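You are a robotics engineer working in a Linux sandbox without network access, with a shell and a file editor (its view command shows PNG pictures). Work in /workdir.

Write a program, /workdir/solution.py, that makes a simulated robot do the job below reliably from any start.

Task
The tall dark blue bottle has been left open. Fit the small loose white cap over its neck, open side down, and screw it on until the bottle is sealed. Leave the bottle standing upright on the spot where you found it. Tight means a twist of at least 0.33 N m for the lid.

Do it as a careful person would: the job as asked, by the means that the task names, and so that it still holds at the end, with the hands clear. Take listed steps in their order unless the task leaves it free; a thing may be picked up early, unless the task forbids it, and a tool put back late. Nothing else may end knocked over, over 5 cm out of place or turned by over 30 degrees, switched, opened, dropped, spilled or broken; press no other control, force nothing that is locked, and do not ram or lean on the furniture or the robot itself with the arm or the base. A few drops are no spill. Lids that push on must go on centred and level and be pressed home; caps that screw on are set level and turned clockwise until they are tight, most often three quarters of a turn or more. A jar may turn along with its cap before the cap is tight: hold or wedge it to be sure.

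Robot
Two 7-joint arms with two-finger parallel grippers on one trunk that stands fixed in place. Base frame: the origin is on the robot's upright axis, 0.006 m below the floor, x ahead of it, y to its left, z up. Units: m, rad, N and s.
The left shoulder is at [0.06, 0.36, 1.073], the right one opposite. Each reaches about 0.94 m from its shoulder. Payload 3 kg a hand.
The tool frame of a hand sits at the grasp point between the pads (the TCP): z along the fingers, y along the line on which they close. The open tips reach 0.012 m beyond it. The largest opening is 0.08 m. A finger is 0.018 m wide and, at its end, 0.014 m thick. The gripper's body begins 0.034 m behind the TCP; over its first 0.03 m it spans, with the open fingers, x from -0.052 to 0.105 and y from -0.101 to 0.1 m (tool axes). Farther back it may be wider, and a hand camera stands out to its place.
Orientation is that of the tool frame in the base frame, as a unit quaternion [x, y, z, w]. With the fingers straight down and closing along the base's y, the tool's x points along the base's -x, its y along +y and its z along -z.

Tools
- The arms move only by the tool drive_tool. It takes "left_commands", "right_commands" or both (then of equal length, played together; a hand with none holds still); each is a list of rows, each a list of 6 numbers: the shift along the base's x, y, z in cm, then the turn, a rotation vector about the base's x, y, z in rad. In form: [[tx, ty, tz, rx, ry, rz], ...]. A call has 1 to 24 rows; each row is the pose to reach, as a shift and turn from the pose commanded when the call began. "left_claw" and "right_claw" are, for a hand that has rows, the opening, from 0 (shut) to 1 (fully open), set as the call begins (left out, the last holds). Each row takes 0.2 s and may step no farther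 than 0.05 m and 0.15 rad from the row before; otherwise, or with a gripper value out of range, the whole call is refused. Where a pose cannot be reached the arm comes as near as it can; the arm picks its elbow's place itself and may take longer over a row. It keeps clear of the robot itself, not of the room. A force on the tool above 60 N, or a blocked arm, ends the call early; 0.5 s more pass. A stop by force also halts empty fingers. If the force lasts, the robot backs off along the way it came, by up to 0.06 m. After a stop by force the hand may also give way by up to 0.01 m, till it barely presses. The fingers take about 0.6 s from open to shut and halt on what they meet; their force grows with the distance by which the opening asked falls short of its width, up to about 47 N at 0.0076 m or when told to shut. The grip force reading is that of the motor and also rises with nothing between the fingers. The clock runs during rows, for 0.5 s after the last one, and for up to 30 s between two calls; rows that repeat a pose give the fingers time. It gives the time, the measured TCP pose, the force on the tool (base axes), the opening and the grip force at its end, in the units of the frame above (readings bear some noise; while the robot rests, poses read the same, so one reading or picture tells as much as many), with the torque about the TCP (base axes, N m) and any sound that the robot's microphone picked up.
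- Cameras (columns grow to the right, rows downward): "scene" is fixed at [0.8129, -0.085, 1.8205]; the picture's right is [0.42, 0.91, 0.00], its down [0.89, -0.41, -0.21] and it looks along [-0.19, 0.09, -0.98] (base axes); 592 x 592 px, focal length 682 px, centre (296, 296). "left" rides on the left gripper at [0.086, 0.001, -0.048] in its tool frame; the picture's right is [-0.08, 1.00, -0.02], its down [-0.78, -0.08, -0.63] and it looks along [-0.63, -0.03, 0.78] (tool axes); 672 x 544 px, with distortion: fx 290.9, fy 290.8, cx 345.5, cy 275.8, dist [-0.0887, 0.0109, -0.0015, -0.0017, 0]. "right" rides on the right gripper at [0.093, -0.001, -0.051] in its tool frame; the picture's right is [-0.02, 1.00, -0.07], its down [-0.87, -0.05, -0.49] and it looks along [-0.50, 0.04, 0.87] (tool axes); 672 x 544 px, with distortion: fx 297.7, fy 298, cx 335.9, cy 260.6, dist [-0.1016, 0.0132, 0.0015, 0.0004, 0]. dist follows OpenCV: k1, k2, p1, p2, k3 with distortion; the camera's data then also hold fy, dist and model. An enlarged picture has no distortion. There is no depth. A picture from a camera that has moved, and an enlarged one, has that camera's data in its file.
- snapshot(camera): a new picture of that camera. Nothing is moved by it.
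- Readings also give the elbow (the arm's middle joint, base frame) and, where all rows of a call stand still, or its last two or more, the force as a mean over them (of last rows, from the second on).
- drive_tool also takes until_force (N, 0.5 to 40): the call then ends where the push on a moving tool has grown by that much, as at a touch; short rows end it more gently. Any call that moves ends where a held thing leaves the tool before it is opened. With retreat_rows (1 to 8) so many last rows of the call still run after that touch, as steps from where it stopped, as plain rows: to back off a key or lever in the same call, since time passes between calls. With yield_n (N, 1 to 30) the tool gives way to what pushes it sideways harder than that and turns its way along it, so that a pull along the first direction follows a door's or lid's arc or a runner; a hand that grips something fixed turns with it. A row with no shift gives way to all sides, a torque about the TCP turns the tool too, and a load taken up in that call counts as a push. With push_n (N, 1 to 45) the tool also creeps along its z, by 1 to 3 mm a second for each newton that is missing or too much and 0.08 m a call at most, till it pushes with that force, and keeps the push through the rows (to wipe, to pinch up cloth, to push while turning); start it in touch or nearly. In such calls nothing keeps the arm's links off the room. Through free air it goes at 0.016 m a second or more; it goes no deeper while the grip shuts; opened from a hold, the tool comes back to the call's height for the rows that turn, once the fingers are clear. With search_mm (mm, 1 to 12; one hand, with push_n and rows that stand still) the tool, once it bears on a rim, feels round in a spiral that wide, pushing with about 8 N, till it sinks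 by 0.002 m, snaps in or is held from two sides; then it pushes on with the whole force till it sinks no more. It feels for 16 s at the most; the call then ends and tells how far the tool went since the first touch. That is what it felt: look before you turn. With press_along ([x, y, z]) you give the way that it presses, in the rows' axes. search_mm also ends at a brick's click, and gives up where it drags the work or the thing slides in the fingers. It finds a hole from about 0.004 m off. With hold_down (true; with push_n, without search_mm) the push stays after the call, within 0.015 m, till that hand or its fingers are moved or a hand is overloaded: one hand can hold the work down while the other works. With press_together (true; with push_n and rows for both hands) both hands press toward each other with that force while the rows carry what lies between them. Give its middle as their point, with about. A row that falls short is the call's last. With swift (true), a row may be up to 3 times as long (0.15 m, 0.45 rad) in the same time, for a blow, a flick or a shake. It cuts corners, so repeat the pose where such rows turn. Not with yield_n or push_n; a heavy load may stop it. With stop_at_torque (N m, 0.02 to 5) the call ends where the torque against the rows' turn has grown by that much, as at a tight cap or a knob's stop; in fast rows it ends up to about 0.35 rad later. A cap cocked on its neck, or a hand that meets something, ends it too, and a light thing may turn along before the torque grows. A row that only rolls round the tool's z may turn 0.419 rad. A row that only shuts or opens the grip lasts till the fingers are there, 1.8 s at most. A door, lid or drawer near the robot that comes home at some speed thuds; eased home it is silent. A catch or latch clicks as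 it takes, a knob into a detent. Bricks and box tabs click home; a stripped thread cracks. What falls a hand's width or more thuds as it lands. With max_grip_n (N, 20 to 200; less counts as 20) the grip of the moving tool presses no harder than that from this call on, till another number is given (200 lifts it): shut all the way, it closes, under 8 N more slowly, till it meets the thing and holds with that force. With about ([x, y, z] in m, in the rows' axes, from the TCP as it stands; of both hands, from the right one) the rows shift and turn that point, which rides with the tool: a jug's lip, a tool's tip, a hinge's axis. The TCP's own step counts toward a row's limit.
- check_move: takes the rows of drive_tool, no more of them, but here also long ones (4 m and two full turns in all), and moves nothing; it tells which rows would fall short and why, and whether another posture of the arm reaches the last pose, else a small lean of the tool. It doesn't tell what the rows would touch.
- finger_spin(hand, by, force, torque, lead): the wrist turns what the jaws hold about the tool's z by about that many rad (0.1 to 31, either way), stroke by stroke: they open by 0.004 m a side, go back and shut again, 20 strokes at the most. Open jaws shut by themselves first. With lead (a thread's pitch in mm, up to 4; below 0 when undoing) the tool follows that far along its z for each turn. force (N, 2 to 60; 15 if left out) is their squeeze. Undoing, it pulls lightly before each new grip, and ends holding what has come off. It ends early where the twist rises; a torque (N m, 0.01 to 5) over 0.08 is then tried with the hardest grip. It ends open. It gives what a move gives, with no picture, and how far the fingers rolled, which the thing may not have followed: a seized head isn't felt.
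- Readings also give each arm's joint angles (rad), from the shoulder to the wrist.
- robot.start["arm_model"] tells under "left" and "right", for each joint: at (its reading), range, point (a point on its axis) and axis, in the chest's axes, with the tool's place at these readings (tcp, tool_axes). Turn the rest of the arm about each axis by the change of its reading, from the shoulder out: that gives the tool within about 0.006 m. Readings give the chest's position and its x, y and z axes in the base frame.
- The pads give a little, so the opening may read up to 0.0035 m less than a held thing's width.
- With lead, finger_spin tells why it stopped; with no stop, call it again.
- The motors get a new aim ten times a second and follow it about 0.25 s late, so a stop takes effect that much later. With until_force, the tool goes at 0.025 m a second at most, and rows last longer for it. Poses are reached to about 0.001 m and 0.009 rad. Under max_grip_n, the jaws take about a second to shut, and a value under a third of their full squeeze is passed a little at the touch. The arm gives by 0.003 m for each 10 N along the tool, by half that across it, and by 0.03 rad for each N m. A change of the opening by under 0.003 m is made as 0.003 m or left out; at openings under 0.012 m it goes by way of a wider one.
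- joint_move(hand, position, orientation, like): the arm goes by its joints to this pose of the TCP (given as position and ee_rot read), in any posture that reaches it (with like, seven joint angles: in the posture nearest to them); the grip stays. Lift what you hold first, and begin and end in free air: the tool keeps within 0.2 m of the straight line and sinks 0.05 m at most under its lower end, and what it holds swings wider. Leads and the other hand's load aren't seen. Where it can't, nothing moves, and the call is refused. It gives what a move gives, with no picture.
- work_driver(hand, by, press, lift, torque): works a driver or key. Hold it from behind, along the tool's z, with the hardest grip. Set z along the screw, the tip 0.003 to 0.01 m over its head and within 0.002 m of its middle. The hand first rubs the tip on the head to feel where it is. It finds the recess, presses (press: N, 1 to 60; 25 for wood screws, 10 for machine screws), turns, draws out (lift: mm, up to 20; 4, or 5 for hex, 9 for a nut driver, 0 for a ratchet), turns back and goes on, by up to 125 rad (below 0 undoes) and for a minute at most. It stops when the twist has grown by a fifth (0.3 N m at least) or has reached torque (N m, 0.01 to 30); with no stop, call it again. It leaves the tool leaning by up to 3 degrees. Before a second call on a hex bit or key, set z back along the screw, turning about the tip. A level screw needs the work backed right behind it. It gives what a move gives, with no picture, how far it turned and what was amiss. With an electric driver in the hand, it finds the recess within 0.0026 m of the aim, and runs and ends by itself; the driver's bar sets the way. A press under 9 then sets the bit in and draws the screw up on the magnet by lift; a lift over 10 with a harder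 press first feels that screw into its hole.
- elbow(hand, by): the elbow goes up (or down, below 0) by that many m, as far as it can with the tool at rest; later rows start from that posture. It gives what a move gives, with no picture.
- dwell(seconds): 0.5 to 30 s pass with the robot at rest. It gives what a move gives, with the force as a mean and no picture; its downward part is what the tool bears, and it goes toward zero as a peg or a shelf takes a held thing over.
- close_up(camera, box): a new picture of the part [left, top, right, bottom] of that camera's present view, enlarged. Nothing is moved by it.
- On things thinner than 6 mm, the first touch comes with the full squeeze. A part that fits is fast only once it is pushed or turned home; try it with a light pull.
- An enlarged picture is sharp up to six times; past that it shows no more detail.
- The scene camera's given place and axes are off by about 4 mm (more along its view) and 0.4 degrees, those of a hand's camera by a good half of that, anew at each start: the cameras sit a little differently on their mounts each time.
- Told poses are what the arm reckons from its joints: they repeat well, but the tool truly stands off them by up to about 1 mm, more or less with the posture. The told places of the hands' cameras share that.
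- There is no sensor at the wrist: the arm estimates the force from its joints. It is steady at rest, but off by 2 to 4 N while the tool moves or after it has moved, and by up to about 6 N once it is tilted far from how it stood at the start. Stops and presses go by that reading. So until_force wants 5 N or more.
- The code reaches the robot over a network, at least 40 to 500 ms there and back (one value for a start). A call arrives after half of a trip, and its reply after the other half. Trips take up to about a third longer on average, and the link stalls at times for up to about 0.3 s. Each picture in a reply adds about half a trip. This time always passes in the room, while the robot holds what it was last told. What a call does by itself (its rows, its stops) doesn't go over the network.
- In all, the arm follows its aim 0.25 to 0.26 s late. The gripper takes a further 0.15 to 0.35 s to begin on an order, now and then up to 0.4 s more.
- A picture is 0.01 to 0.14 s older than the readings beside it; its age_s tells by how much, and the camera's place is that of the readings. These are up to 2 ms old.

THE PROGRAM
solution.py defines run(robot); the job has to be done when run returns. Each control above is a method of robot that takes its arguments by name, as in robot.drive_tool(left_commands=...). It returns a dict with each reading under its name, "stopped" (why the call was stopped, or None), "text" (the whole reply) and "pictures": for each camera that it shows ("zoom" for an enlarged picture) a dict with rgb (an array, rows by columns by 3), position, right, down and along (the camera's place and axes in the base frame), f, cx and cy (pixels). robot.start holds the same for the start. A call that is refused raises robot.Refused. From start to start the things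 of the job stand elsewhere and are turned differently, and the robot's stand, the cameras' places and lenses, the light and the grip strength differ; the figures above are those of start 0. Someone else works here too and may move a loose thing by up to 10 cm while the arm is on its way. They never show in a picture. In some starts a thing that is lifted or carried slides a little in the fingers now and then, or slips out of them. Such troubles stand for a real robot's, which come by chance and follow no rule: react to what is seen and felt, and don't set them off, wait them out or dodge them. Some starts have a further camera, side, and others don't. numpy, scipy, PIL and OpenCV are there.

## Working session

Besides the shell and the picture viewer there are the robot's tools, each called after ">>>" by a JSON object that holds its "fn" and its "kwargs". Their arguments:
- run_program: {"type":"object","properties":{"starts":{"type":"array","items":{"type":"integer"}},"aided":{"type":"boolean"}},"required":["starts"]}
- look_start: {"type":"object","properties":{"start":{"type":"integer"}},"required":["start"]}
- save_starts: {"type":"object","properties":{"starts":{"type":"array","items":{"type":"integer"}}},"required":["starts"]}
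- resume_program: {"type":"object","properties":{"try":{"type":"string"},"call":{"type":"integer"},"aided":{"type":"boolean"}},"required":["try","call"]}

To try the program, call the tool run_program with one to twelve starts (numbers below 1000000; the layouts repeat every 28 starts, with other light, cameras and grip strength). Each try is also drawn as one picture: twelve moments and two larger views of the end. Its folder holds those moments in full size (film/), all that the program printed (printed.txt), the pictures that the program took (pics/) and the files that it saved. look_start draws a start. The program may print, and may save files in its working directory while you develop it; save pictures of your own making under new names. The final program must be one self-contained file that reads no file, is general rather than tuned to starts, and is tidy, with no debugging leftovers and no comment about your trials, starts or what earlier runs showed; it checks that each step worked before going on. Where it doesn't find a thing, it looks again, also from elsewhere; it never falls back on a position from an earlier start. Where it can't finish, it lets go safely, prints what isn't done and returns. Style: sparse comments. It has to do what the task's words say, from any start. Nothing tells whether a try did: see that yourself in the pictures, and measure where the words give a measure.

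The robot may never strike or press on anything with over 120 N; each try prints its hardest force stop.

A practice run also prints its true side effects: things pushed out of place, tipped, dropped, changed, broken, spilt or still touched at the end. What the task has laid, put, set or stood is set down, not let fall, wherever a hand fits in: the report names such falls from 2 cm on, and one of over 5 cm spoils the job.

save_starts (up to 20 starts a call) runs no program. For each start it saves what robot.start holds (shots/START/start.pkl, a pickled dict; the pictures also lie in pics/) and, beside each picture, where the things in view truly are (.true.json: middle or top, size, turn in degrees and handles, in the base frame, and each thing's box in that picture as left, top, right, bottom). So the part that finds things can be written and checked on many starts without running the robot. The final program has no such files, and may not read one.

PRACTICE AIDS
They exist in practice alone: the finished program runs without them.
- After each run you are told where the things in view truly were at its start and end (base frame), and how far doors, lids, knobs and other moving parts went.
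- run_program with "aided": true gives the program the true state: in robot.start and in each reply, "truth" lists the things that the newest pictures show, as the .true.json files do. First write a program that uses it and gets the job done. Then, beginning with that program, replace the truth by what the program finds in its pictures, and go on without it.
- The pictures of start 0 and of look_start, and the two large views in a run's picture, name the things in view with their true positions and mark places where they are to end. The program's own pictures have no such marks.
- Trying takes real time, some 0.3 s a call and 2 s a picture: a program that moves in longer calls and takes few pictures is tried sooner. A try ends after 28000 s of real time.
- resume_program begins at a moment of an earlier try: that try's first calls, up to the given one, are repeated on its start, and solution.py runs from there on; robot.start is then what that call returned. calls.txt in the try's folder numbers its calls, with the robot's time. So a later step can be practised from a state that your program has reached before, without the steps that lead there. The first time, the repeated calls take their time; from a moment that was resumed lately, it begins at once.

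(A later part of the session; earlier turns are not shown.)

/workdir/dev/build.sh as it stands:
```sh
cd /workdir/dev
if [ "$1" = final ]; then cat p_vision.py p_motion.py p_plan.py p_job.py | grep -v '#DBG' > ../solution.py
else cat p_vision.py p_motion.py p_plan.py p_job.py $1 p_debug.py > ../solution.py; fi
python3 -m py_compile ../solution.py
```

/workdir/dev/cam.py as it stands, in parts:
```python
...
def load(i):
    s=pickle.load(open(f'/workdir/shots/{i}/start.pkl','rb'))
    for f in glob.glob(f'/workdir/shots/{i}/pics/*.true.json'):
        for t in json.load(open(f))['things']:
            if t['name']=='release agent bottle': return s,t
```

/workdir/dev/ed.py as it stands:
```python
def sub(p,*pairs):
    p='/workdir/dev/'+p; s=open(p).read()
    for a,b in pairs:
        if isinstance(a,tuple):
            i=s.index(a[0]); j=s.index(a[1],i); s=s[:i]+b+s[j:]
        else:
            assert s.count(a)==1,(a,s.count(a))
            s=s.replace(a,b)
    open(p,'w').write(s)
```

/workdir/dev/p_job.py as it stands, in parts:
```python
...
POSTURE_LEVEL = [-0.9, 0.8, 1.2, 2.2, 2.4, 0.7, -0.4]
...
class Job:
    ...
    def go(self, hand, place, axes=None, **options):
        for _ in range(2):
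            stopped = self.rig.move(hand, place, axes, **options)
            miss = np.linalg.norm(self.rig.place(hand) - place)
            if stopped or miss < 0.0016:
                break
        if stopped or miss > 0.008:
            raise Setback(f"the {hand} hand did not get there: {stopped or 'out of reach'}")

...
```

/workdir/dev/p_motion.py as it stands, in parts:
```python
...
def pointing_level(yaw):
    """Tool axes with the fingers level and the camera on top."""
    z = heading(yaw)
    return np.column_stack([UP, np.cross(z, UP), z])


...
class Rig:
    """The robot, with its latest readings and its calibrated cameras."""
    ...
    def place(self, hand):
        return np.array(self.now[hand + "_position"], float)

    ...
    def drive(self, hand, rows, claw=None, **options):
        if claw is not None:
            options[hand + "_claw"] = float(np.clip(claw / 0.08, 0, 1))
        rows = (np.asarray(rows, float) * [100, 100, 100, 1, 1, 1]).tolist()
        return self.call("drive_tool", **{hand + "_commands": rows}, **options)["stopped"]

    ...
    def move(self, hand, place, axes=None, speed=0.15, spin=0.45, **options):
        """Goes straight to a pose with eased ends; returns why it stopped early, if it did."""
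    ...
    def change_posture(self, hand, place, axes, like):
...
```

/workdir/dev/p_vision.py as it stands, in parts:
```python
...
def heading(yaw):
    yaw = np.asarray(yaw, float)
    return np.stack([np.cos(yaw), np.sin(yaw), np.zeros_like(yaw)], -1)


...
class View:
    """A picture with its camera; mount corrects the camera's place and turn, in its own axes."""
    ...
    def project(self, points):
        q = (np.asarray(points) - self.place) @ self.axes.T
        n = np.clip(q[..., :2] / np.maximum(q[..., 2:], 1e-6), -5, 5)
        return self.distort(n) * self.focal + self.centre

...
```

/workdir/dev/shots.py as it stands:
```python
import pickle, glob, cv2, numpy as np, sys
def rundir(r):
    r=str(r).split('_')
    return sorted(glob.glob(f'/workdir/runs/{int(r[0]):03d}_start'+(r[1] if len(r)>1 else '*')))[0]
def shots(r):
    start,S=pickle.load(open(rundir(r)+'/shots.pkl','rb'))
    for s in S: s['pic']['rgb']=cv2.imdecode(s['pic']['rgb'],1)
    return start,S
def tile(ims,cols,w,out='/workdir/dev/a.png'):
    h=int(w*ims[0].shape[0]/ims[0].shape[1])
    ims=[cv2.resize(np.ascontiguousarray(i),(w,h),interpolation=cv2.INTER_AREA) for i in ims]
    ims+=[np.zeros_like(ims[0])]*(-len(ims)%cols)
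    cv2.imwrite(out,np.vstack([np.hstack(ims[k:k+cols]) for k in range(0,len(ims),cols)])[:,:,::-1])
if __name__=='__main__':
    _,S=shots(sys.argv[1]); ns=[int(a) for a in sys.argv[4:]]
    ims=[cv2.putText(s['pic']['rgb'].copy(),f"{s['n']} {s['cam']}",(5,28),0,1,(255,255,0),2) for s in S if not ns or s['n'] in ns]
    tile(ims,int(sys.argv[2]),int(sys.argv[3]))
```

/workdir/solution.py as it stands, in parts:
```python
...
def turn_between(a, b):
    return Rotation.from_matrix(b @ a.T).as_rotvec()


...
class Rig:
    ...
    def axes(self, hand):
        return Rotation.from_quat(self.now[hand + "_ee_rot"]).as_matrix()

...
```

```bash
cd /workdir; grep -c "out of reach" runs/034_start1076/log.txt; sed -n 1,75p runs/034_start1076/log.txt | grep "drive_tool\|Plan" | sed 's/F\[.*g=/ g=/; s/drive_tool//' | cut -c1-200; python3 dev/shots.py 33_1076 2 640 21 138
```

```text
0
  #1 t=311.5   L [0.4963, 0.2114, 1.183]  g=0.0 q=[0.5,-0.3,-0.2,2.1,-0.1,1.3,-0.1] 
  #2 t=312.9   R [0.4962, -0.2139, 1.1832]  g=0.0 q=[0.1,-0.3,0.2,2.1,0.1,1.3,-0.2] 
Plan(cost=np.float64(0.06989938692694599), capper='right', mover='left', work_spot=array([ 0.75  , -0.07  ,  0.7467]), cap_spot=array([ 0.78  , -0.27  ,  0.7544]), side_spot=None)
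  #3 t=317.5   R [0.6439, -0.2139, 1.1245]  g=0.1 q=[0.1,-0.0,0.2,2.0,-0.4,0.9,-1.4] 
  #4 t=321.8   R [0.7907, -0.2115, 1.0666]  g=0.1 q=[-0.1,0.4,0.4,1.8,-0.3,0.4,-2.9] 
  #9 t=326.7  {'right_claw': 1.0} R [0.7907, -0.2112, 0.8727]  g=0.1 q=[0.0,0.7,0.1,1.8,-0.5,0.0,-2.8] 
  #11 t=329.2  {'right_claw': 1.0} R [0.7914, -0.2117, 0.7978]  g=0.1 q=[0.1,0.9,0.0,1.7,-0.5,-0.1,-2.7] 
  #13 t=332.3  {'right_claw': 0.7} R [0.7895, -0.2117, 0.7588]  g=0.7 q=[0.1,1.0,-0.0,1.7,-0.5,-0.1,-2.7] 
  #15 t=334.6   R [0.7895, -0.2112, 0.7585]  g=0.1 q=[0.2,1.0,-0.0,1.7,-0.5,-0.1,-2.7] 
  #16 t=336.1   R [0.7895, -0.2112, 0.7585]  g=0.0 q=[0.2,1.0,-0.0,1.7,-0.5,-0.1,-2.7] 
  #17 t=339.7  {'max_grip_n': 20, 'right_claw': 0.0} R [0.7898, -0.2107, 0.7589]  g=18.5 q=[0.2,1.0,-0.0,1.7,-0.5,-0.1,-2.7] 
  #18 t=341.2   R [0.7903, -0.2118, 0.7618]  g=18.4 q=[0.2,1.0,-0.0,1.7,-0.5,-0.1,-2.7] 
  #19 t=342.6   R [0.7895, -0.2109, 0.7664]  g=18.4 q=[0.2,1.0,-0.0,1.7,-0.5,-0.1,-2.7] 
  #20 t=344.5   R [0.7759, -0.2701, 0.7666]  g=18.9 q=[0.0,0.9,0.0,1.8,-0.6,-0.2,-2.7] 
  #21 t=347.7  {'until_force': 6} R [0.7762, -0.2692, 0.7588]  g=18.6 q=[0.0,0.9,-0.0,1.8,-0.6,-0.2,-2.7] ["stopped in row 12 (right hand): the force on the tool changed by as much as was asked; the c
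  #22 t=350.1  {'max_grip_n': 200, 'right_claw': 1.0} R [0.7762, -0.2692, 0.7588]  g=0.1 q=[0.0,0.9,-0.0,1.8,-0.6,-0.2,-2.7] 
  #23 t=352.2   R [0.7802, -0.2705, 0.7991]  g=0.1 q=[-0.0,0.8,0.1,1.8,-0.6,-0.1,-2.7] 
  #24 t=357.0   R [0.7795, -0.2704, 0.7995]  g=0.0 q=[0.6,0.9,-0.5,1.7,0.1,0.4,-1.5] 
  #25 t=361.8   R [0.7804, -0.2701, 0.7988]  g=0.0 q=[0.6,1.0,-0.6,1.4,0.6,0.9,-0.3] 
  #26 t=366.6   R [0.7801, -0.2698, 0.7996]  g=0.2 q=[0.7,1.1,-0.8,1.4,0.8,1.0,1.2] 
  #28 t=369.6  {'right_claw': 0.7} R [0.7787, -0.2641, 0.7595]  g=0.2 q=[0.9,1.4,-1.0,1.3,0.6,1.0,1.5] 
  #29 t=373.1  {'max_grip_n': 20, 'right_claw': 0.0} R [0.7788, -0.2641, 0.759]  g=18.7 q=[0.9,1.4,-1.0,1.3,0.6,1.0,1.5] 
  #30 t=375.1   R [0.7785, -0.2643, 0.7787]  g=18.7 q=[0.9,1.3,-1.0,1.3,0.6,1.0,1.5] 
  #31 t=379.8   R [0.7806, -0.2766, 0.7748]  g=19.0 q=[0.1,1.2,-0.3,1.0,1.3,1.5,0.8] 
  #32 t=382.2  {'until_force': 8} R [0.7803, -0.2756, 0.7682]  g=18.8 q=[0.0,1.3,-0.3,1.0,1.3,1.5,0.8] 
  #33 t=384.9  {'max_grip_n': 200, 'right_claw': 0.7} R [0.7803, -0.2756, 0.7682]  g=0.1 q=[0.0,1.3,-0.3,1.0,1.3,1.5,0.8] 
  #37 t=390.7  {'right_claw': 0.7} R [0.7789, -0.2655, 0.7631]  g=0.0 q=[0.8,1.3,-0.9,1.3,0.6,1.0,1.5] 
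  #38 t=392.1  {'right_claw': 0.7} R [0.7794, -0.2671, 0.7655]  g=0.1 q=[0.8,1.3,-0.9,1.3,0.6,1.0,1.5] 
  #39 t=395.4  {'max_grip_n': 20, 'right_claw': 0.0} R [0.7793, -0.267, 0.7654]  g=18.2 q=[0.8,1.3,-0.9,1.3,0.6,1.0,1.5] 
  #40 t=397.0   R [0.7789, -0.2666, 0.7742]  g=18.5 q=[0.9,1.3,-0.9,1.3,0.6,1.0,1.5] 
  #41 t=401.0   R [0.7796, -0.2706, 0.774]  g=18.4 q=[0.2,1.1,-0.4,1.2,1.2,1.4,0.9] 
  #42 t=404.1  {'until_force': 8} R [0.7801, -0.2714, 0.7616]  g=17.8 q=[0.2,1.2,-0.4,1.1,1.2,1.4,0.8] ["stopped in row 12 (right hand): the force on the tool changed by as much as was asked; the comm
  #43 t=406.5  {'max_grip_n': 200, 'right_claw': 0.7} R [0.7801, -0.2712, 0.7616]  g=0.2 q=[0.2,1.2,-0.4,1.1,1.2,1.4,0.8] 
  #47 t=409.1   L [0.495, 0.2122, 1.1833]  g=0.1 q=[0.5,-0.3,-0.2,2.1,-0.1,1.3,-0.1] 
  #48 t=411.4  {'max_grip_n': 200, 'right_claw': 1.0} R [0.7801, -0.2712, 0.7616]  g=0.0 q=[0.2,1.2,-0.4,1.1,1.2,1.4,0.8] 
  #49 t=413.4   R [0.7801, -0.2711, 0.7865]  g=0.1 q=[0.2,1.1,-0.4,1.2,1.2,1.4,0.9] 
  #50 t=417.3   R [0.7802, -0.2711, 1.0628]  g=0.0 q=[0.2,0.7,-0.4,1.2,1.0,1.6,1.1] 
  #51 t=420.9   R [0.6385, -0.243, 1.1231]  g=0.0 q=[0.5,0.3,-0.5,1.6,0.5,1.6,0.4] 
  #52 t=424.4   R [0.4962, -0.215, 1.1827]  g=0.1 q=[0.7,-0.3,-0.3,2.1,-0.1,1.3,-0.1] 
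  #53 t=425.8   L [0.4957, 0.2127, 1.1831]  g=0.1 q=[0.5,-0.3,-0.2,2.1,-0.1,1.3,-0.1] 
  #54 t=427.1   R [0.4963, -0.2149, 1.1826]  g=0.1 q=[0.7,-0.3,-0.3,2.1,-0.1,1.3,-0.1] 
Plan(cost=np.float64(-0.19514039995753563), capper='right', mover='left', work_spot=array([ 0.74  , -0.04  ,  0.7426]), cap_spot=None, side_spot=None)
  #58 t=430.8   L [0.4957, 0.2126, 1.183]  g=0.1 q=[0.5,-0.3,-0.2,2.1,-0.1,1.3,-0.1] 
  #60 t=439.2   L [0.6729, 0.0846, 1.013]  g=0.0 q=[-0.8,0.9,1.3,2.1,2.5,0.6,-0.3] 
```

View /workdir/dev/a.png

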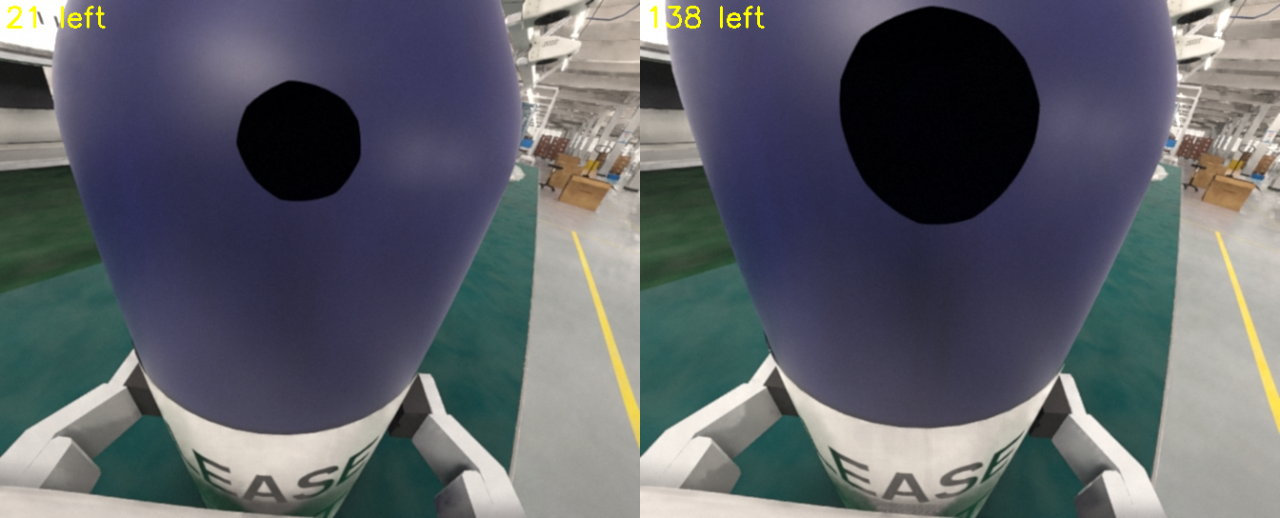

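```bash
cd /workdir/dev; cat > /tmp/e.py <<'EOF'
import sys; sys.path.insert(0,'/workdir/dev')
from ed import sub
sub('p_job.py',('''        if stopped or miss > 0.008:
''','''        askew = axes is not None and np.linalg.norm(turn_between(self.rig.axes(hand), axes)) > 0.15
        if stopped or askew or miss > 0.008:
'''))
EOF
python3 /tmp/e.py; sh build.sh final; cd ..; python3 -m pyflakes solution.py 2>&1 | head; awk 'length>120' solution.py; grep -n "DBG\|print(" solution.py; wc solution.py; cp solution.py dev/final_v1.py
```

```text
python3.13: No module named pyflakes
1210:            print("Setback:", setback)
1224:        print("Not done: the bottle is not sealed.")
1226:        print("Not done: the bottle was not seen standing on its spot with the hands clear.")
1228:        print("Done: the cap is tight and the bottle stands where it was found.")
 1228  6869 57502 solution.py
```

>>> {"fn": "run_program", "kwargs": {"starts": [200,201,202,203,204,205,206,207,208,209,210,211]}}

```text
start 200: the program ran to its end; ended at 174 s after 93 calls; force stops 0; side effects: none; picture: runs/035_start200/film.png
truly, at the start (base frame, m): release agent bottle middle [0.801, 0.058, 0.873], turned 46.0 degrees
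truly, at the end (base frame, m): release agent bottle middle [0.801, 0.057, 0.873], turned 46.0 degrees
Done: the cap is tight and the bottle stands where it was found.

start 201: the program ran to its end; ended at 288 s after 131 calls; force stops 0; side effects: none; picture: runs/035_start201/film.png
truly, at the start (base frame, m): release agent bottle middle [0.898, -0.053, 0.873], turned -37.0 degrees
truly, at the end (base frame, m): release agent bottle middle [0.898, -0.054, 0.873], turned -38.0 degrees
Done: the cap is tight and the bottle stands where it was found.

start 202: the program ran to its end; ended at 241 s after 106 calls; force stops 0; side effects: none; picture: runs/035_start202/film.png
truly, at the start (base frame, m): release agent bottle middle [0.848, 0.046, 0.862], turned -25.0 degrees
truly, at the end (base frame, m): release agent bottle middle [0.848, 0.046, 0.862], turned -24.0 degrees
Done: the cap is tight and the bottle stands where it was found.

start 203: the program ran to its end; ended at 190 s after 99 calls; force stops 0; side effects: none; picture: runs/035_start203/film.png
truly, at the start (base frame, m): release agent bottle middle [0.9, 0.051, 0.867], turned 92.0 degrees
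truly, at the end (base frame, m): release agent bottle middle [0.899, 0.052, 0.867], turned 96.0 degrees
Done: the cap is tight and the bottle stands where it was found.

start 204: the program ran to its end; ended at 352 s after 172 calls; force stops 0; side effects: none; picture: runs/035_start204/film.png
truly, at the start (base frame, m): release agent bottle middle [0.823, -0.138, 0.863], turned 86.0 degrees
truly, at the end (base frame, m): release agent bottle middle [0.824, -0.138, 0.863], turned 78.0 degrees
Setback: the left hand did not get there: stopped in row 7 (left hand): the held thing left the tool; the commanded pose is now the measured one
Done: the cap is tight and the bottle stands where it was found.

start 205: the program ran to its end; ended at 214 s after 124 calls; force stops 0; side effects: none; picture: runs/035_start205/film.png
truly, at the start (base frame, m): release agent bottle middle [0.811, -0.083, 0.872], turned 13.0 degrees
truly, at the end (base frame, m): release agent bottle middle [0.811, -0.084, 0.872], turned 13.0 degrees
Done: the cap is tight and the bottle stands where it was found.

start 206: the program ran to its end; ended at 219 s after 123 calls; force stops 0; side effects: none; picture: runs/035_start206/film.png
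truly, at the start (base frame, m): release agent bottle middle [0.826, -0.122, 0.868], turned 32.0 degrees
truly, at the end (base frame, m): release agent bottle middle [0.826, -0.122, 0.868], turned 32.0 degrees
Done: the cap is tight and the bottle stands where it was found.

start 207: the program ran to its end; ended at 239 s after 121 calls; force stops 0; side effects: none; picture: runs/035_start207/film.png
truly, at the start (base frame, m): release agent bottle middle [0.84, -0.004, 0.872], turned -51.0 degrees
truly, at the end (base frame, m): release agent bottle middle [0.839, -0.002, 0.872], turned -51.0 degrees
Done: the cap is tight and the bottle stands where it was found.

start 208: the program ran to its end; ended at 1099 s after 660 calls; force stops 1, the hardest at 66 N; side effects: thinner bottle tipped; spilled 367 ml or g; thinner bottle was pushed out of place; thinner bottle was dropped, not set down; something was spilt; picture: runs/035_start208/film.png
truly, at the start (base frame, m): release agent bottle middle [0.814, -0.017, 0.868], turned -151.0 degrees
truly, at the end (base frame, m): release agent bottle middle [0.278, 0.341, 0.034], turned -83.0 degrees
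Setback: the left hand did not get there: stopped in row 5 (left hand): the force on the tool passed its limit at 66 N (the readings are from after the stop); the commanded pose is now the measured one
Setback: the upright bottle and its cap were not both seen
Setback: the upright bottle and its cap were not both seen
Setback: the upright bottle and its cap were not both seen
Setback: the upright bottle and its cap were not both seen
Setback: the upright bottle and its cap were not both seen
Setback: the upright bottle and its cap were not both seen
Setback: the upright bottle and its cap were not both seen
Setback: the upright bottle and its cap were not both seen
Setback: the upright bottle and its cap were not both seen
Setback: the upright bottle and its cap were not both seen
Setback: the upright bottle and its cap were not both seen
Setback: the upright bottle and its cap were not both seen
Setback: the upright bottle and its cap were not both seen
Setback: the upright bottle and its cap were not both seen
Setback: the upright bottle and its cap were not both seen
Setback: the upright bottle and its cap were not both seen
Setback: the upright bottle and its cap were not both seen
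Setback: the upright bottle and its cap were not both seen
Setback: the upright bottle and its cap were not both seen
Setback: the upright bottle and its cap were not both seen
Setback: the upright bottle and its cap were not both seen
Setback: the upright bottle and its cap were not both seen
Setback: the upright bottle and its cap were not both seen
Not done: the bottle is not sealed.
Not done: the bottle was not seen standing on its spot with the hands clear.

start 209: the program ran to its end; ended at 284 s after 134 calls; force stops 0; side effects: none; picture: runs/035_start209/film.png
truly, at the start (base frame, m): release agent bottle middle [0.696, -0.569, 0.866], turned 168.0 degrees
truly, at the end (base frame, m): release agent bottle middle [0.7, -0.569, 0.866], turned 166.0 degrees
Done: the cap is tight and the bottle stands where it was found.

start 210: the program ran to its end; ended at 288 s after 149 calls; force stops 0; side effects: none; picture: runs/035_start210/film.png
truly, at the start (base frame, m): release agent bottle middle [0.774, -0.095, 0.87], turned 165.0 degrees
truly, at the end (base frame, m): release agent bottle middle [0.774, -0.096, 0.87], turned 173.0 degrees
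Done: the cap is tight and the bottle stands where it was found.

start 211: the program ran to its end; ended at 240 s after 121 calls; force stops 0; side effects: none; picture: runs/035_start211/film.png
truly, at the start (base frame, m): release agent bottle middle [0.832, 0.122, 0.864], turned -55.0 degrees
truly, at the end (base frame, m): release agent bottle middle [0.832, 0.122, 0.864], turned -55.0 degrees
Done: the cap is tight and the bottle stands where it was found.
```

View /workdir/runs/035_start208/film.png

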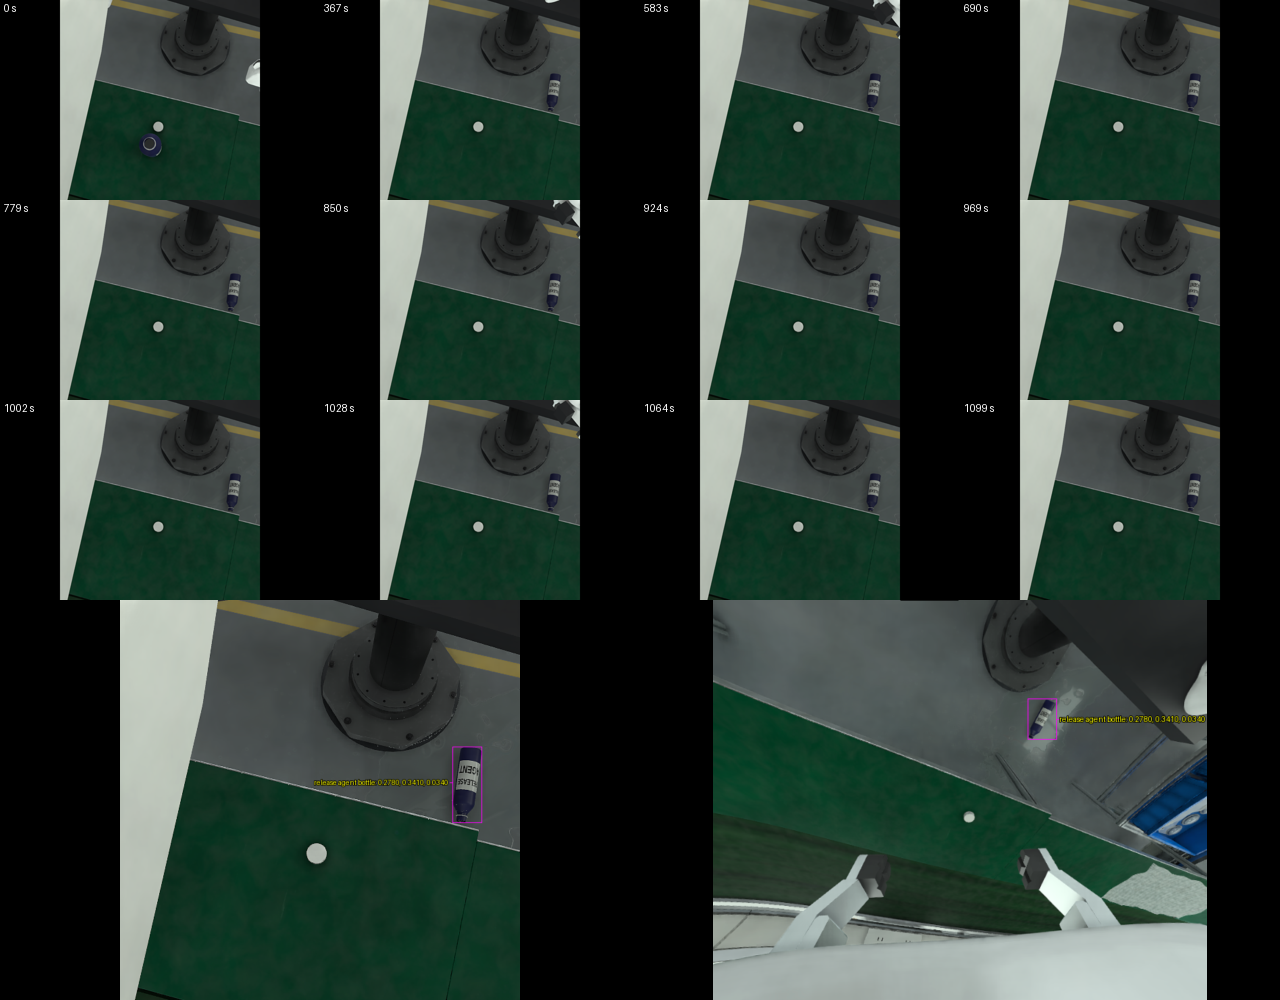

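```bash
cd /workdir; head -90 runs/035_start208/calls.txt | tr '\n' ';'; echo; python3 - <<'EOF'
import glob,json
for f in sorted(glob.glob('/workdir/runs/035_start208/pics/*.json'))[:60]:
    j=json.load(open(f)); print(f.split('/')[-1], j.get('position'), j.get('along'))
EOF
```

```text
1 3.4 s drive_tool;2 5.5 s drive_tool;3 7.1 s drive_tool;4 12.2 s joint_move;5 15.0 s drive_tool;6 15.3 s snapshot;7 18.0 s drive_tool;8 18.2 s snapshot;9 20.1 s drive_tool;10 20.4 s snapshot;11 22.2 s drive_tool;12 24.8 s drive_tool;13 27.2 s drive_tool;14 27.5 s snapshot;15 27.9 s snapshot;16 28.3 s snapshot;17 31.7 s drive_tool;18 35.1 s drive_tool;19 36.7 s drive_tool;20 38.4 s drive_tool;21 40.2 s drive_tool;22 42.4 s drive_tool;23 42.7 s snapshot;24 44.9 s drive_tool;25 45.2 s snapshot;26 47.4 s drive_tool;27 47.7 s snapshot;28 49.9 s drive_tool;29 50.2 s snapshot;30 52.4 s drive_tool;31 52.7 s snapshot;32 55.0 s drive_tool;33 56.7 s drive_tool;34 58.4 s drive_tool;35 59.8 s drive_tool;36 62.9 s drive_tool;37 65.7 s drive_tool;38 68.5 s drive_tool;39 69.9 s drive_tool;40 74.8 s joint_move;41 76.1 s drive_tool;42 76.4 s snapshot;43 76.9 s snapshot;44 77.3 s snapshot;45 81.1 s drive_tool;46 83.3 s drive_tool;47 83.5 s snapshot;48 84.0 s snapshot;49 84.4 s snapshot;50 88.5 s drive_tool;51 91.7 s drive_tool;52 92.0 s snapshot;53 92.4 s snapshot;54 92.8 s snapshot;55 96.1 s drive_tool;56 98.3 s drive_tool;57 98.6 s snapshot;58 99.1 s snapshot;59 99.5 s snapshot;60 105.2 s drive_tool;61 110.0 s drive_tool;62 110.3 s snapshot;63 110.7 s snapshot;64 111.1 s snapshot;65 115.4 s drive_tool;66 118.6 s drive_tool;67 119.9 s drive_tool;68 121.3 s drive_tool;69 121.7 s snapshot;70 122.2 s snapshot;71 122.6 s snapshot;72 125.8 s drive_tool;73 128.0 s drive_tool;74 128.3 s snapshot;75 128.7 s snapshot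;76 129.1 s snapshot;77 133.2 s drive_tool;78 136.4 s drive_tool;79 136.6 s snapshot;80 137.0 s snapshot;81 137.5 s snapshot;82 140.7 s drive_tool;83 142.9 s drive_tool;84 143.2 s snapshot;85 143.7 s snapshot;86 144.1 s snapshot;87 149.8 s drive_tool;88 154.6 s drive_tool;89 154.9 s snapshot;90 155.3 s snapshot;
000_left.json [0.5451, 0.24, 1.2749] [0.54, 0.0106, -0.8416]
000_right.json [0.4424, -0.306, 1.2042] [0.5375, 0.0641, -0.8409]
000_scene.json [0.853, 0.0336, 1.7913] [-0.2089, -0.0704, -0.9754]
008_left.json [0.6865, 0.1085, 1.1029] [0.5975, -0.5944, -0.5381]
011_left.json [0.702, 0.0908, 0.9324] [0.6014, -0.5888, -0.54]
013_left.json [0.7356, 0.0597, 0.9339] [0.5998, -0.5908, -0.5394]
018_scene.json [0.853, 0.0336, 1.7913] [-0.2089, -0.0704, -0.9754]
019_right.json [0.4237, -0.2699, 1.2376] [0.4633, 0.2824, -0.8401]
020_left.json [0.7758, 0.022, 0.9326] [0.5997, -0.5903, -0.5403]
029_left.json [0.809, 0.0567, 0.9502] [0.6332, -0.5594, -0.535]
031_left.json [0.8073, 0.0627, 0.9501] [0.6337, -0.5599, -0.5338]
034_left.json [0.8068, 0.07, 0.9503] [0.6336, -0.5598, -0.5339]
036_left.json [0.8056, 0.0779, 0.9501] [0.6336, -0.5589, -0.535]
038_left.json [0.8041, 0.0848, 0.95] [0.6341, -0.5596, -0.5337]
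053_scene.json [0.853, 0.0336, 1.7913] [-0.2089, -0.0704, -0.9754]
054_right.json [0.4183, -0.2507, 1.237] [0.4455, 0.3099, -0.8399]
055_left.json [0.4261, 0.2896, 1.2342] [0.5034, -0.1911, -0.8427]
059_scene.json [0.853, 0.0336, 1.7913] [-0.2089, -0.0704, -0.9754]
060_right.json [0.3702, -0.1494, 1.2389] [0.3277, 0.4201, -0.8462]
061_left.json [0.4303, 0.3998, 1.234] [0.539, -0.0242, -0.8419]
065_scene.json [0.853, 0.0336, 1.7913] [-0.2089, -0.0704, -0.9754]
066_right.json [0.4339, -0.3621, 1.2378] [0.5221, 0.1646, -0.8369]
067_left.json [0.3875, 0.183, 1.2331] [0.436, -0.3246, -0.8394]
071_scene.json [0.853, 0.0336, 1.7913] [-0.2089, -0.0704, -0.9754]
072_right.json [0.4172, -0.472, 1.237] [0.5416, 0.0014, -0.8406]
073_left.json [0.3224, 0.0941, 1.2343] [0.3094, -0.4344, -0.8459]
077_scene.json [0.853, 0.0336, 1.7913] [-0.2089, -0.0704, -0.9754]
078_right.json [0.2943, -0.0679, 1.2378] [0.1893, 0.506, -0.8415]
079_left.json [0.4022, 0.5081, 1.2345] [0.5221, 0.1359, -0.842]
085_scene.json [0.853, 0.0336, 1.7913] [-0.2089, -0.0704, -0.9754]
086_right.json [0.418, -0.2509, 1.2379] [0.4468, 0.3075, -0.84]
087_left.json [0.4266, 0.2891, 1.2342] [0.5039, -0.1891, -0.8428]
090_scene.json [0.853, 0.0336, 1.7913] [-0.2089, -0.0704, -0.9754]
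091_right.json [0.3699, -0.1496, 1.2373] [0.3356, 0.4269, -0.8397]
092_left.json [0.4301, 0.3997, 1.2343] [0.542, -0.0238, -0.84]
096_scene.json [0.853, 0.0336, 1.7913] [-0.2089, -0.0704, -0.9754]
097_right.json [0.4346, -0.361, 1.2377] [0.5123, 0.1638, -0.843]
098_left.json [0.388, 0.1838, 1.2344] [0.429, -0.3258, -0.8425]
101_scene.json [0.853, 0.0336, 1.7913] [-0.2089, -0.0704, -0.9754]
102_right.json [0.4172, -0.4719, 1.2374] [0.5426, 0.0025, -0.84]
103_left.json [0.3223, 0.0946, 1.2337] [0.3091, -0.4388, -0.8437]
107_scene.json [0.853, 0.0336, 1.7913] [-0.2089, -0.0704, -0.9754]
108_right.json [0.2936, -0.0679, 1.2371] [0.1965, 0.5065, -0.8395]
109_left.json [0.4023, 0.5084, 1.2342] [0.5232, 0.1333, -0.8417]
115_scene.json [0.853, 0.0336, 1.7913] [-0.2089, -0.0704, -0.9754]
116_right.json [0.4174, -0.2498, 1.2371] [0.4471, 0.3072, -0.8401]
117_left.json [0.4256, 0.2887, 1.2337] [0.507, -0.1858, -0.8416]
120_scene.json [0.853, 0.0336, 1.7913] [-0.2089, -0.0704, -0.9754]
121_right.json [0.3701, -0.1501, 1.2374] [0.3368, 0.428, -0.8387]
122_left.json [0.4309, 0.4004, 1.2348] [0.5369, -0.0305, -0.8431]
125_scene.json [0.853, 0.0336, 1.7913] [-0.2089, -0.0704, -0.9754]
126_right.json [0.4345, -0.3621, 1.2377] [0.5152, 0.1673, -0.8407]
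127_left.json [0.3883, 0.1836, 1.2341] [0.4314, -0.323, -0.8424]
130_scene.json [0.853, 0.0336, 1.7913] [-0.2089, -0.0704, -0.9754]
131_right.json [0.4175, -0.4715, 1.2376] [0.5405, -0.0009, -0.8413]
132_left.json [0.3221, 0.0947, 1.2339] [0.3118, -0.4394, -0.8424]
136_scene.json [0.853, 0.0336, 1.7913] [-0.2089, -0.0704, -0.9754]
137_right.json [0.2943, -0.0672, 1.2386] [0.1865, 0.5031, -0.8439]
138_left.json [0.4019, 0.5079, 1.2336] [0.526, 0.1344, -0.8398]
144_scene.json [0.853, 0.0336, 1.7913] [-0.2089, -0.0704, -0.9754]
```

```bash
cd /workdir; python3 - <<'EOF'
import sys; sys.path.insert(0,'dev')
import cv2
from shots import tile
d='/workdir/runs/035_start208/pics/'
tile([cv2.putText(cv2.imread(d+n+'.png')[:,:,::-1].copy(),n,(5,28),0,1,(255,255,0),2) for n in '020_left 029_left 031_left 034_left 036_left 038_left'.split()],3,500)
EOF
cat > solution.py <<'EOF'
def run(robot):
    print("\n".join(l for l in robot.start["text"].split("\n") if not l.startswith(("right","chest"))))
    print(robot.snapshot(camera="right").get("truth")); robot.snapshot(camera="left"); robot.snapshot(camera="scene")
EOF
```

```text
(no output)
```

View /workdir/dev/a.png

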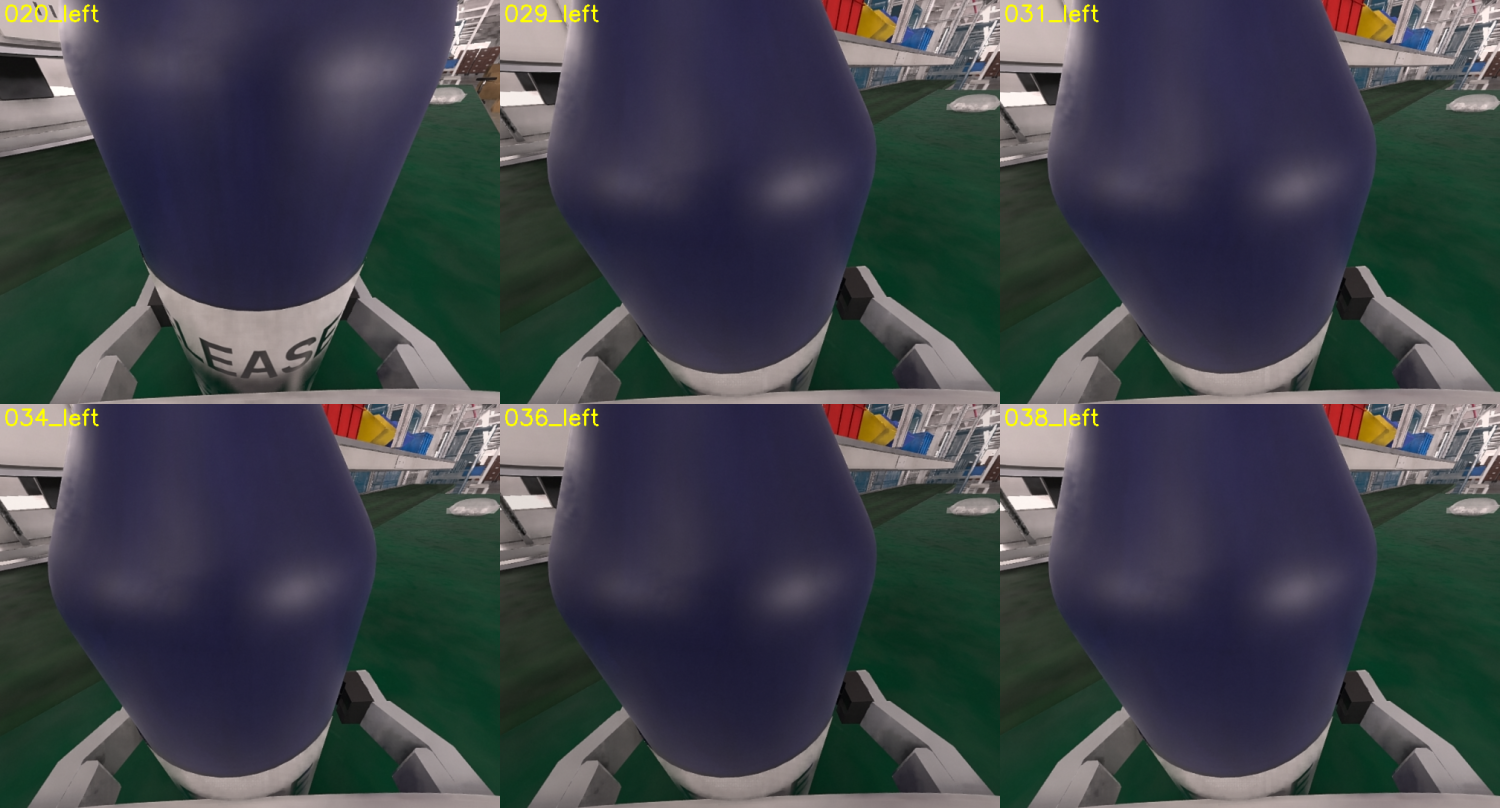

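>>> {"fn": "resume_program", "kwargs": {"try": "035_start208", "call": 18, "aided": true}}

```text
start 208: the program ran to its end; ended at 37 s after 3 calls; force stops 0; side effects: thinner bottle is still touched; picture: runs/036_start208/film.png
truly, at the start (base frame, m): release agent bottle middle [0.814, -0.017, 0.868], turned -151.0 degrees
truly, at the end (base frame, m): release agent bottle middle [0.85, 0.02, 0.869], turned -147.0 degrees
time_s: 35.1
left_position: [0.8471, 0.0213, 0.8623]
left_ee_rot: [0.663, -0.245, 0.663, 0.247]
left_ft_force: [-0.9, -0.7, 5.2]
left_wrist_torque: [0.0, 0.14, 0.12]
left_opening: 0.0675
left_finger_force: 48.1
left_joint angles: [-0.194, 1.351, 0.906, 1.162, 2.197, 0.49, -0.091]
left_elbow: [0.386, 0.3582, 1.092]
left joints allow a turn about the tool's z of: [4.189, -2.443]
stopped in row 13 (left hand): the force on the tool changed by as much as was asked; the commanded pose now lies on the row's line, as far along as the tool got
[{'name': 'release agent bottle', 'centre': [0.85, 0.02, 0.869], 'size': [0.07, 0.07, 0.248], 'yaw': -147.0, 'tilt': 3, 'foot_top_z': [0.743, 0.995]}]
```

>>> {"fn": "resume_program", "kwargs": {"try": "035_start208", "call": 21, "aided": true}}

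```text
start 208: the program ran to its end; ended at 42 s after 3 calls; force stops 0; side effects: thinner bottle is still touched; picture: runs/037_start208/film.png
truly, at the start (base frame, m): release agent bottle middle [0.814, -0.017, 0.868], turned -151.0 degrees
truly, at the end (base frame, m): release agent bottle middle [0.849, 0.02, 0.869], turned -147.0 degrees
time_s: 40.2
left_position: [0.8469, 0.0213, 0.8623]
left_ee_rot: [0.663, -0.241, 0.666, 0.244]
left_ft_force: [-0.4, -0.9, 1.6]
left_wrist_torque: [-0.02, 0.01, 0.26]
left_opening: 0.0677
left_finger_force: 48.1
left_joint angles: [-0.195, 1.351, 0.906, 1.166, 2.217, 0.496, -0.112]
left_elbow: [0.386, 0.3592, 1.092]
left joints allow a turn about the tool's z of: [4.189, -2.443]
stopped in row 5 (left hand): the force on the tool changed by as much as was asked; the commanded pose now lies on the row's line, as far along as the tool got
[{'name': 'release agent bottle', 'centre': [0.849, 0.02, 0.869], 'size': [0.07, 0.07, 0.248], 'yaw': -147.0, 'tilt': 2, 'foot_top_z': [0.743, 0.995]}]
```

>>> {"fn": "resume_program", "kwargs": {"try": "035_start208", "call": 22, "aided": true}}

```text
start 208: the program ran to its end; ended at 44 s after 3 calls; force stops 0; side effects: thinner bottle is still touched; picture: runs/038_start208/film.png
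truly, at the start (base frame, m): release agent bottle middle [0.814, -0.017, 0.868], turned -151.0 degrees
truly, at the end (base frame, m): release agent bottle middle [0.851, 0.026, 0.869], turned -151.0 degrees
time_s: 42.4
left_position: [0.8468, 0.0215, 0.8624]
left_ee_rot: [0.663, -0.241, 0.665, 0.246]
left_ft_force: [-0.9, -1.7, 2.7]
left_mean force: [-0.91, -1.59, 2.46]
left_wrist_torque: [-0.13, 0.15, 0.14]
left_opening: 0.0796
left_finger_force: 0.0
left_joint angles: [-0.197, 1.351, 0.906, 1.166, 2.213, 0.496, -0.106]
left_elbow: [0.3859, 0.3589, 1.092]
left joints allow a turn about the tool's z of: [4.189, -2.443]
[{'name': 'release agent bottle', 'centre': [0.851, 0.026, 0.869], 'size': [0.07, 0.07, 0.248], 'yaw': -151.0, 'tilt': 3, 'foot_top_z': [0.743, 0.995]}]
```

>>> {"fn": "resume_program", "kwargs": {"try": "035_start208", "call": 32, "aided": true}}

```text
start 208: the program ran to its end; ended at 56 s after 3 calls; force stops 0; side effects: thinner bottle is still touched; picture: runs/039_start208/film.png
truly, at the start (base frame, m): release agent bottle middle [0.814, -0.017, 0.868], turned -151.0 degrees
truly, at the end (base frame, m): release agent bottle middle [0.845, 0.061, 0.869], turned -151.0 degrees
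time_s: 55.0
left_position: [0.8407, 0.0567, 0.8624]
left_ee_rot: [0.663, -0.242, 0.665, 0.244]
left_ft_force: [0.4, -3.7, 2.2]
left_wrist_torque: [-0.09, 0.06, 0.23]
left_opening: 0.0796
left_finger_force: 0.0
left_joint angles: [-0.293, 1.309, 0.908, 1.285, 2.194, 0.531, -0.105]
left_elbow: [0.384, 0.3902, 1.105]
left joints allow a turn about the tool's z of: [4.189, -2.443]
[{'name': 'release agent bottle', 'centre': [0.845, 0.061, 0.869], 'size': [0.07, 0.07, 0.248], 'yaw': -151.0, 'tilt': 2, 'foot_top_z': [0.743, 0.995]}]
```

>>> {"fn": "resume_program", "kwargs": {"try": "035_start208", "call": 34, "aided": true}}

```text
start 208: the program ran to its end; ended at 60 s after 3 calls; force stops 1, the hardest at 66 N; side effects: thinner bottle is still touched; picture: runs/040_start208/film.png
truly, at the start (base frame, m): release agent bottle middle [0.814, -0.017, 0.868], turned -151.0 degrees
truly, at the end (base frame, m): release agent bottle middle [0.847, 0.06, 0.868], turned -151.0 degrees
time_s: 58.4
left_position: [0.8423, 0.0554, 0.8621]
left_ee_rot: [0.668, -0.245, 0.663, 0.236]
left_ft_force: [-5.3, -0.5, 9.5]
left_wrist_torque: [0.25, 0.63, 0.15]
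left_opening: 0.0796
left_finger_force: 0.0
left_joint angles: [-0.278, 1.304, 0.897, 1.269, 2.217, 0.511, -0.119]
left_elbow: [0.384, 0.3852, 1.106]
left joints allow a turn about the tool's z of: [4.189, -2.443]
stops so far: 1, the hardest at 66 N
stopped in row 5 (left hand): the force on the tool passed its limit at 66 N (the readings are from after the stop); the commanded pose is now the measured one
[{'name': 'release agent bottle', 'centre': [0.847, 0.06, 0.868], 'size': [0.07, 0.07, 0.248], 'yaw': -151.0, 'tilt': 2, 'foot_top_z': [0.743, 0.994]}]
```

```bash
cd /workdir; cat > dev/x_look.py <<'EOF'


def run(robot):
    rig = Rig(robot)
    b = rig.place("left")
    def shot(cam, p, half, name):
        v = View(robot.snapshot(camera=cam)["pictures"][cam])
        c = v.project(p)
        z = robot.close_up(camera=cam, box=[float(c[0]-half), float(c[1]-half), float(c[0]+half), float(c[1]+half)])["pictures"]["zoom"]["rgb"]
        cv2.imwrite(name + ".png", np.asarray(z)[:, :, ::-1])
    shot("scene", b + [-0.02, 0.02, 0], 70, "z_scene")
    yaw = 0.75
    rig.change_posture("right", np.array([0.60, -0.22, 1.15]), pointing_level(yaw), POSTURE_LEVEL)
    rig.move("right", b + [-0.02, 0.02, 0.09] - 0.2 * heading(yaw), pointing_level(yaw))
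    shot("right", b + [-0.02, 0.02, 0.03], 150, "z_right")
    p = robot.start["pictures"]["left"]
    print("NOTE cam", (np.array(p["position"]) - b) @ rig.axes("left"), np.array(p["along"]) @ rig.axes("left"))
EOF
sh dev/build.sh x_look.py; grep -h "max_grip_n': 200, '\(left\|right\)_claw': 0.0" runs/030_*/log.txt | grep -o "o=0.06[0-9]* g=[0-9.]*" | sort | uniq -c | tr '\n' ';'
```

```text
      1 o=0.0672 g=34.6;      1 o=0.0673 g=34.3;      1 o=0.0673 g=39.2;      1 o=0.0673 g=39.4;      1 o=0.0673 g=42.4;      1 o=0.0673 g=42.6;      1 o=0.0677 g=38.6;      1 o=0.0677 g=38.8;      2 o=0.0677 g=38.9;      2 o=0.0677 g=39.1;      1 o=0.0677 g=39.2;      1 o=0.0677 g=39.3;      1 o=0.0679 g=31.9;      1 o=0.0679 g=32.1;      1 o=0.068 g=33.7;      1 o=0.068 g=38.6;      1 o=0.068 g=38.7;      1 o=0.068 g=38.8;      1 o=0.068 g=38.9;      1 o=0.068 g=55.6;      1 o=0.068 g=55.7;      1 o=0.0683 g=61.8;      1 o=0.0683 g=62.5;      1 o=0.0683 g=62.6;      1 o=0.0687 g=38.7;      1 o=0.0687 g=54.2;      1 o=0.0687 g=54.3;      1 o=0.0688 g=54.6;      1 o=0.0688 g=55.1;      1 o=0.0688 g=55.4;      1 o=0.0689 g=39.8;      1 o=0.0689 g=39.9;      1 o=0.0689 g=54.1;      1 o=0.069 g=35.4;      1 o=0.069 g=35.7;      1 o=0.069 g=38.7;      1 o=0.0693 g=36.3;      1 o=0.0696 g=36.1;
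```

>>> {"fn": "resume_program", "kwargs": {"try": "035_start208", "call": 32, "aided": true}}

```text
start 208: the program ran to its end; ended at 65 s after 9 calls; force stops 0; side effects: thinner bottle is still touched; picture: runs/041_start208/film.png
truly, at the start (base frame, m): release agent bottle middle [0.814, -0.017, 0.868], turned -151.0 degrees
truly, at the end (base frame, m): release agent bottle middle [0.844, 0.062, 0.869], turned -151.0 degrees
NOTE cam [ 0.0877 -0.0022 -0.0518] [-0.5343  0.0146  0.8452]
cpu 0.8
```

```bash
cd /workdir; cp dev/final_v1.py solution.py; ls runs/041_start208 runs/041_start208/pics; python3 - <<'EOF'
import sys; sys.path.insert(0,'dev')
import cv2
from shots import tile
d='/workdir/runs/041_start208/'
tile([cv2.imread(d+n+'.png')[:,:,::-1].copy() for n in ('z_scene','z_right')],2,760)
EOF
```

```text
runs/041_start208:
calls.txt
film
film.png
log.txt
pics
printed.txt
shots.pkl
solution.py
z_right.png
z_scene.png

runs/041_start208/pics:
045_scene.json
045_scene.png
046_right.json
046_right.png
047_left.json
047_left.png
048_scene.json
048_scene.png
049_zoom.json
049_zoom.png
053_right.json
053_right.png
054_zoom.json
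054_zoom.png
```

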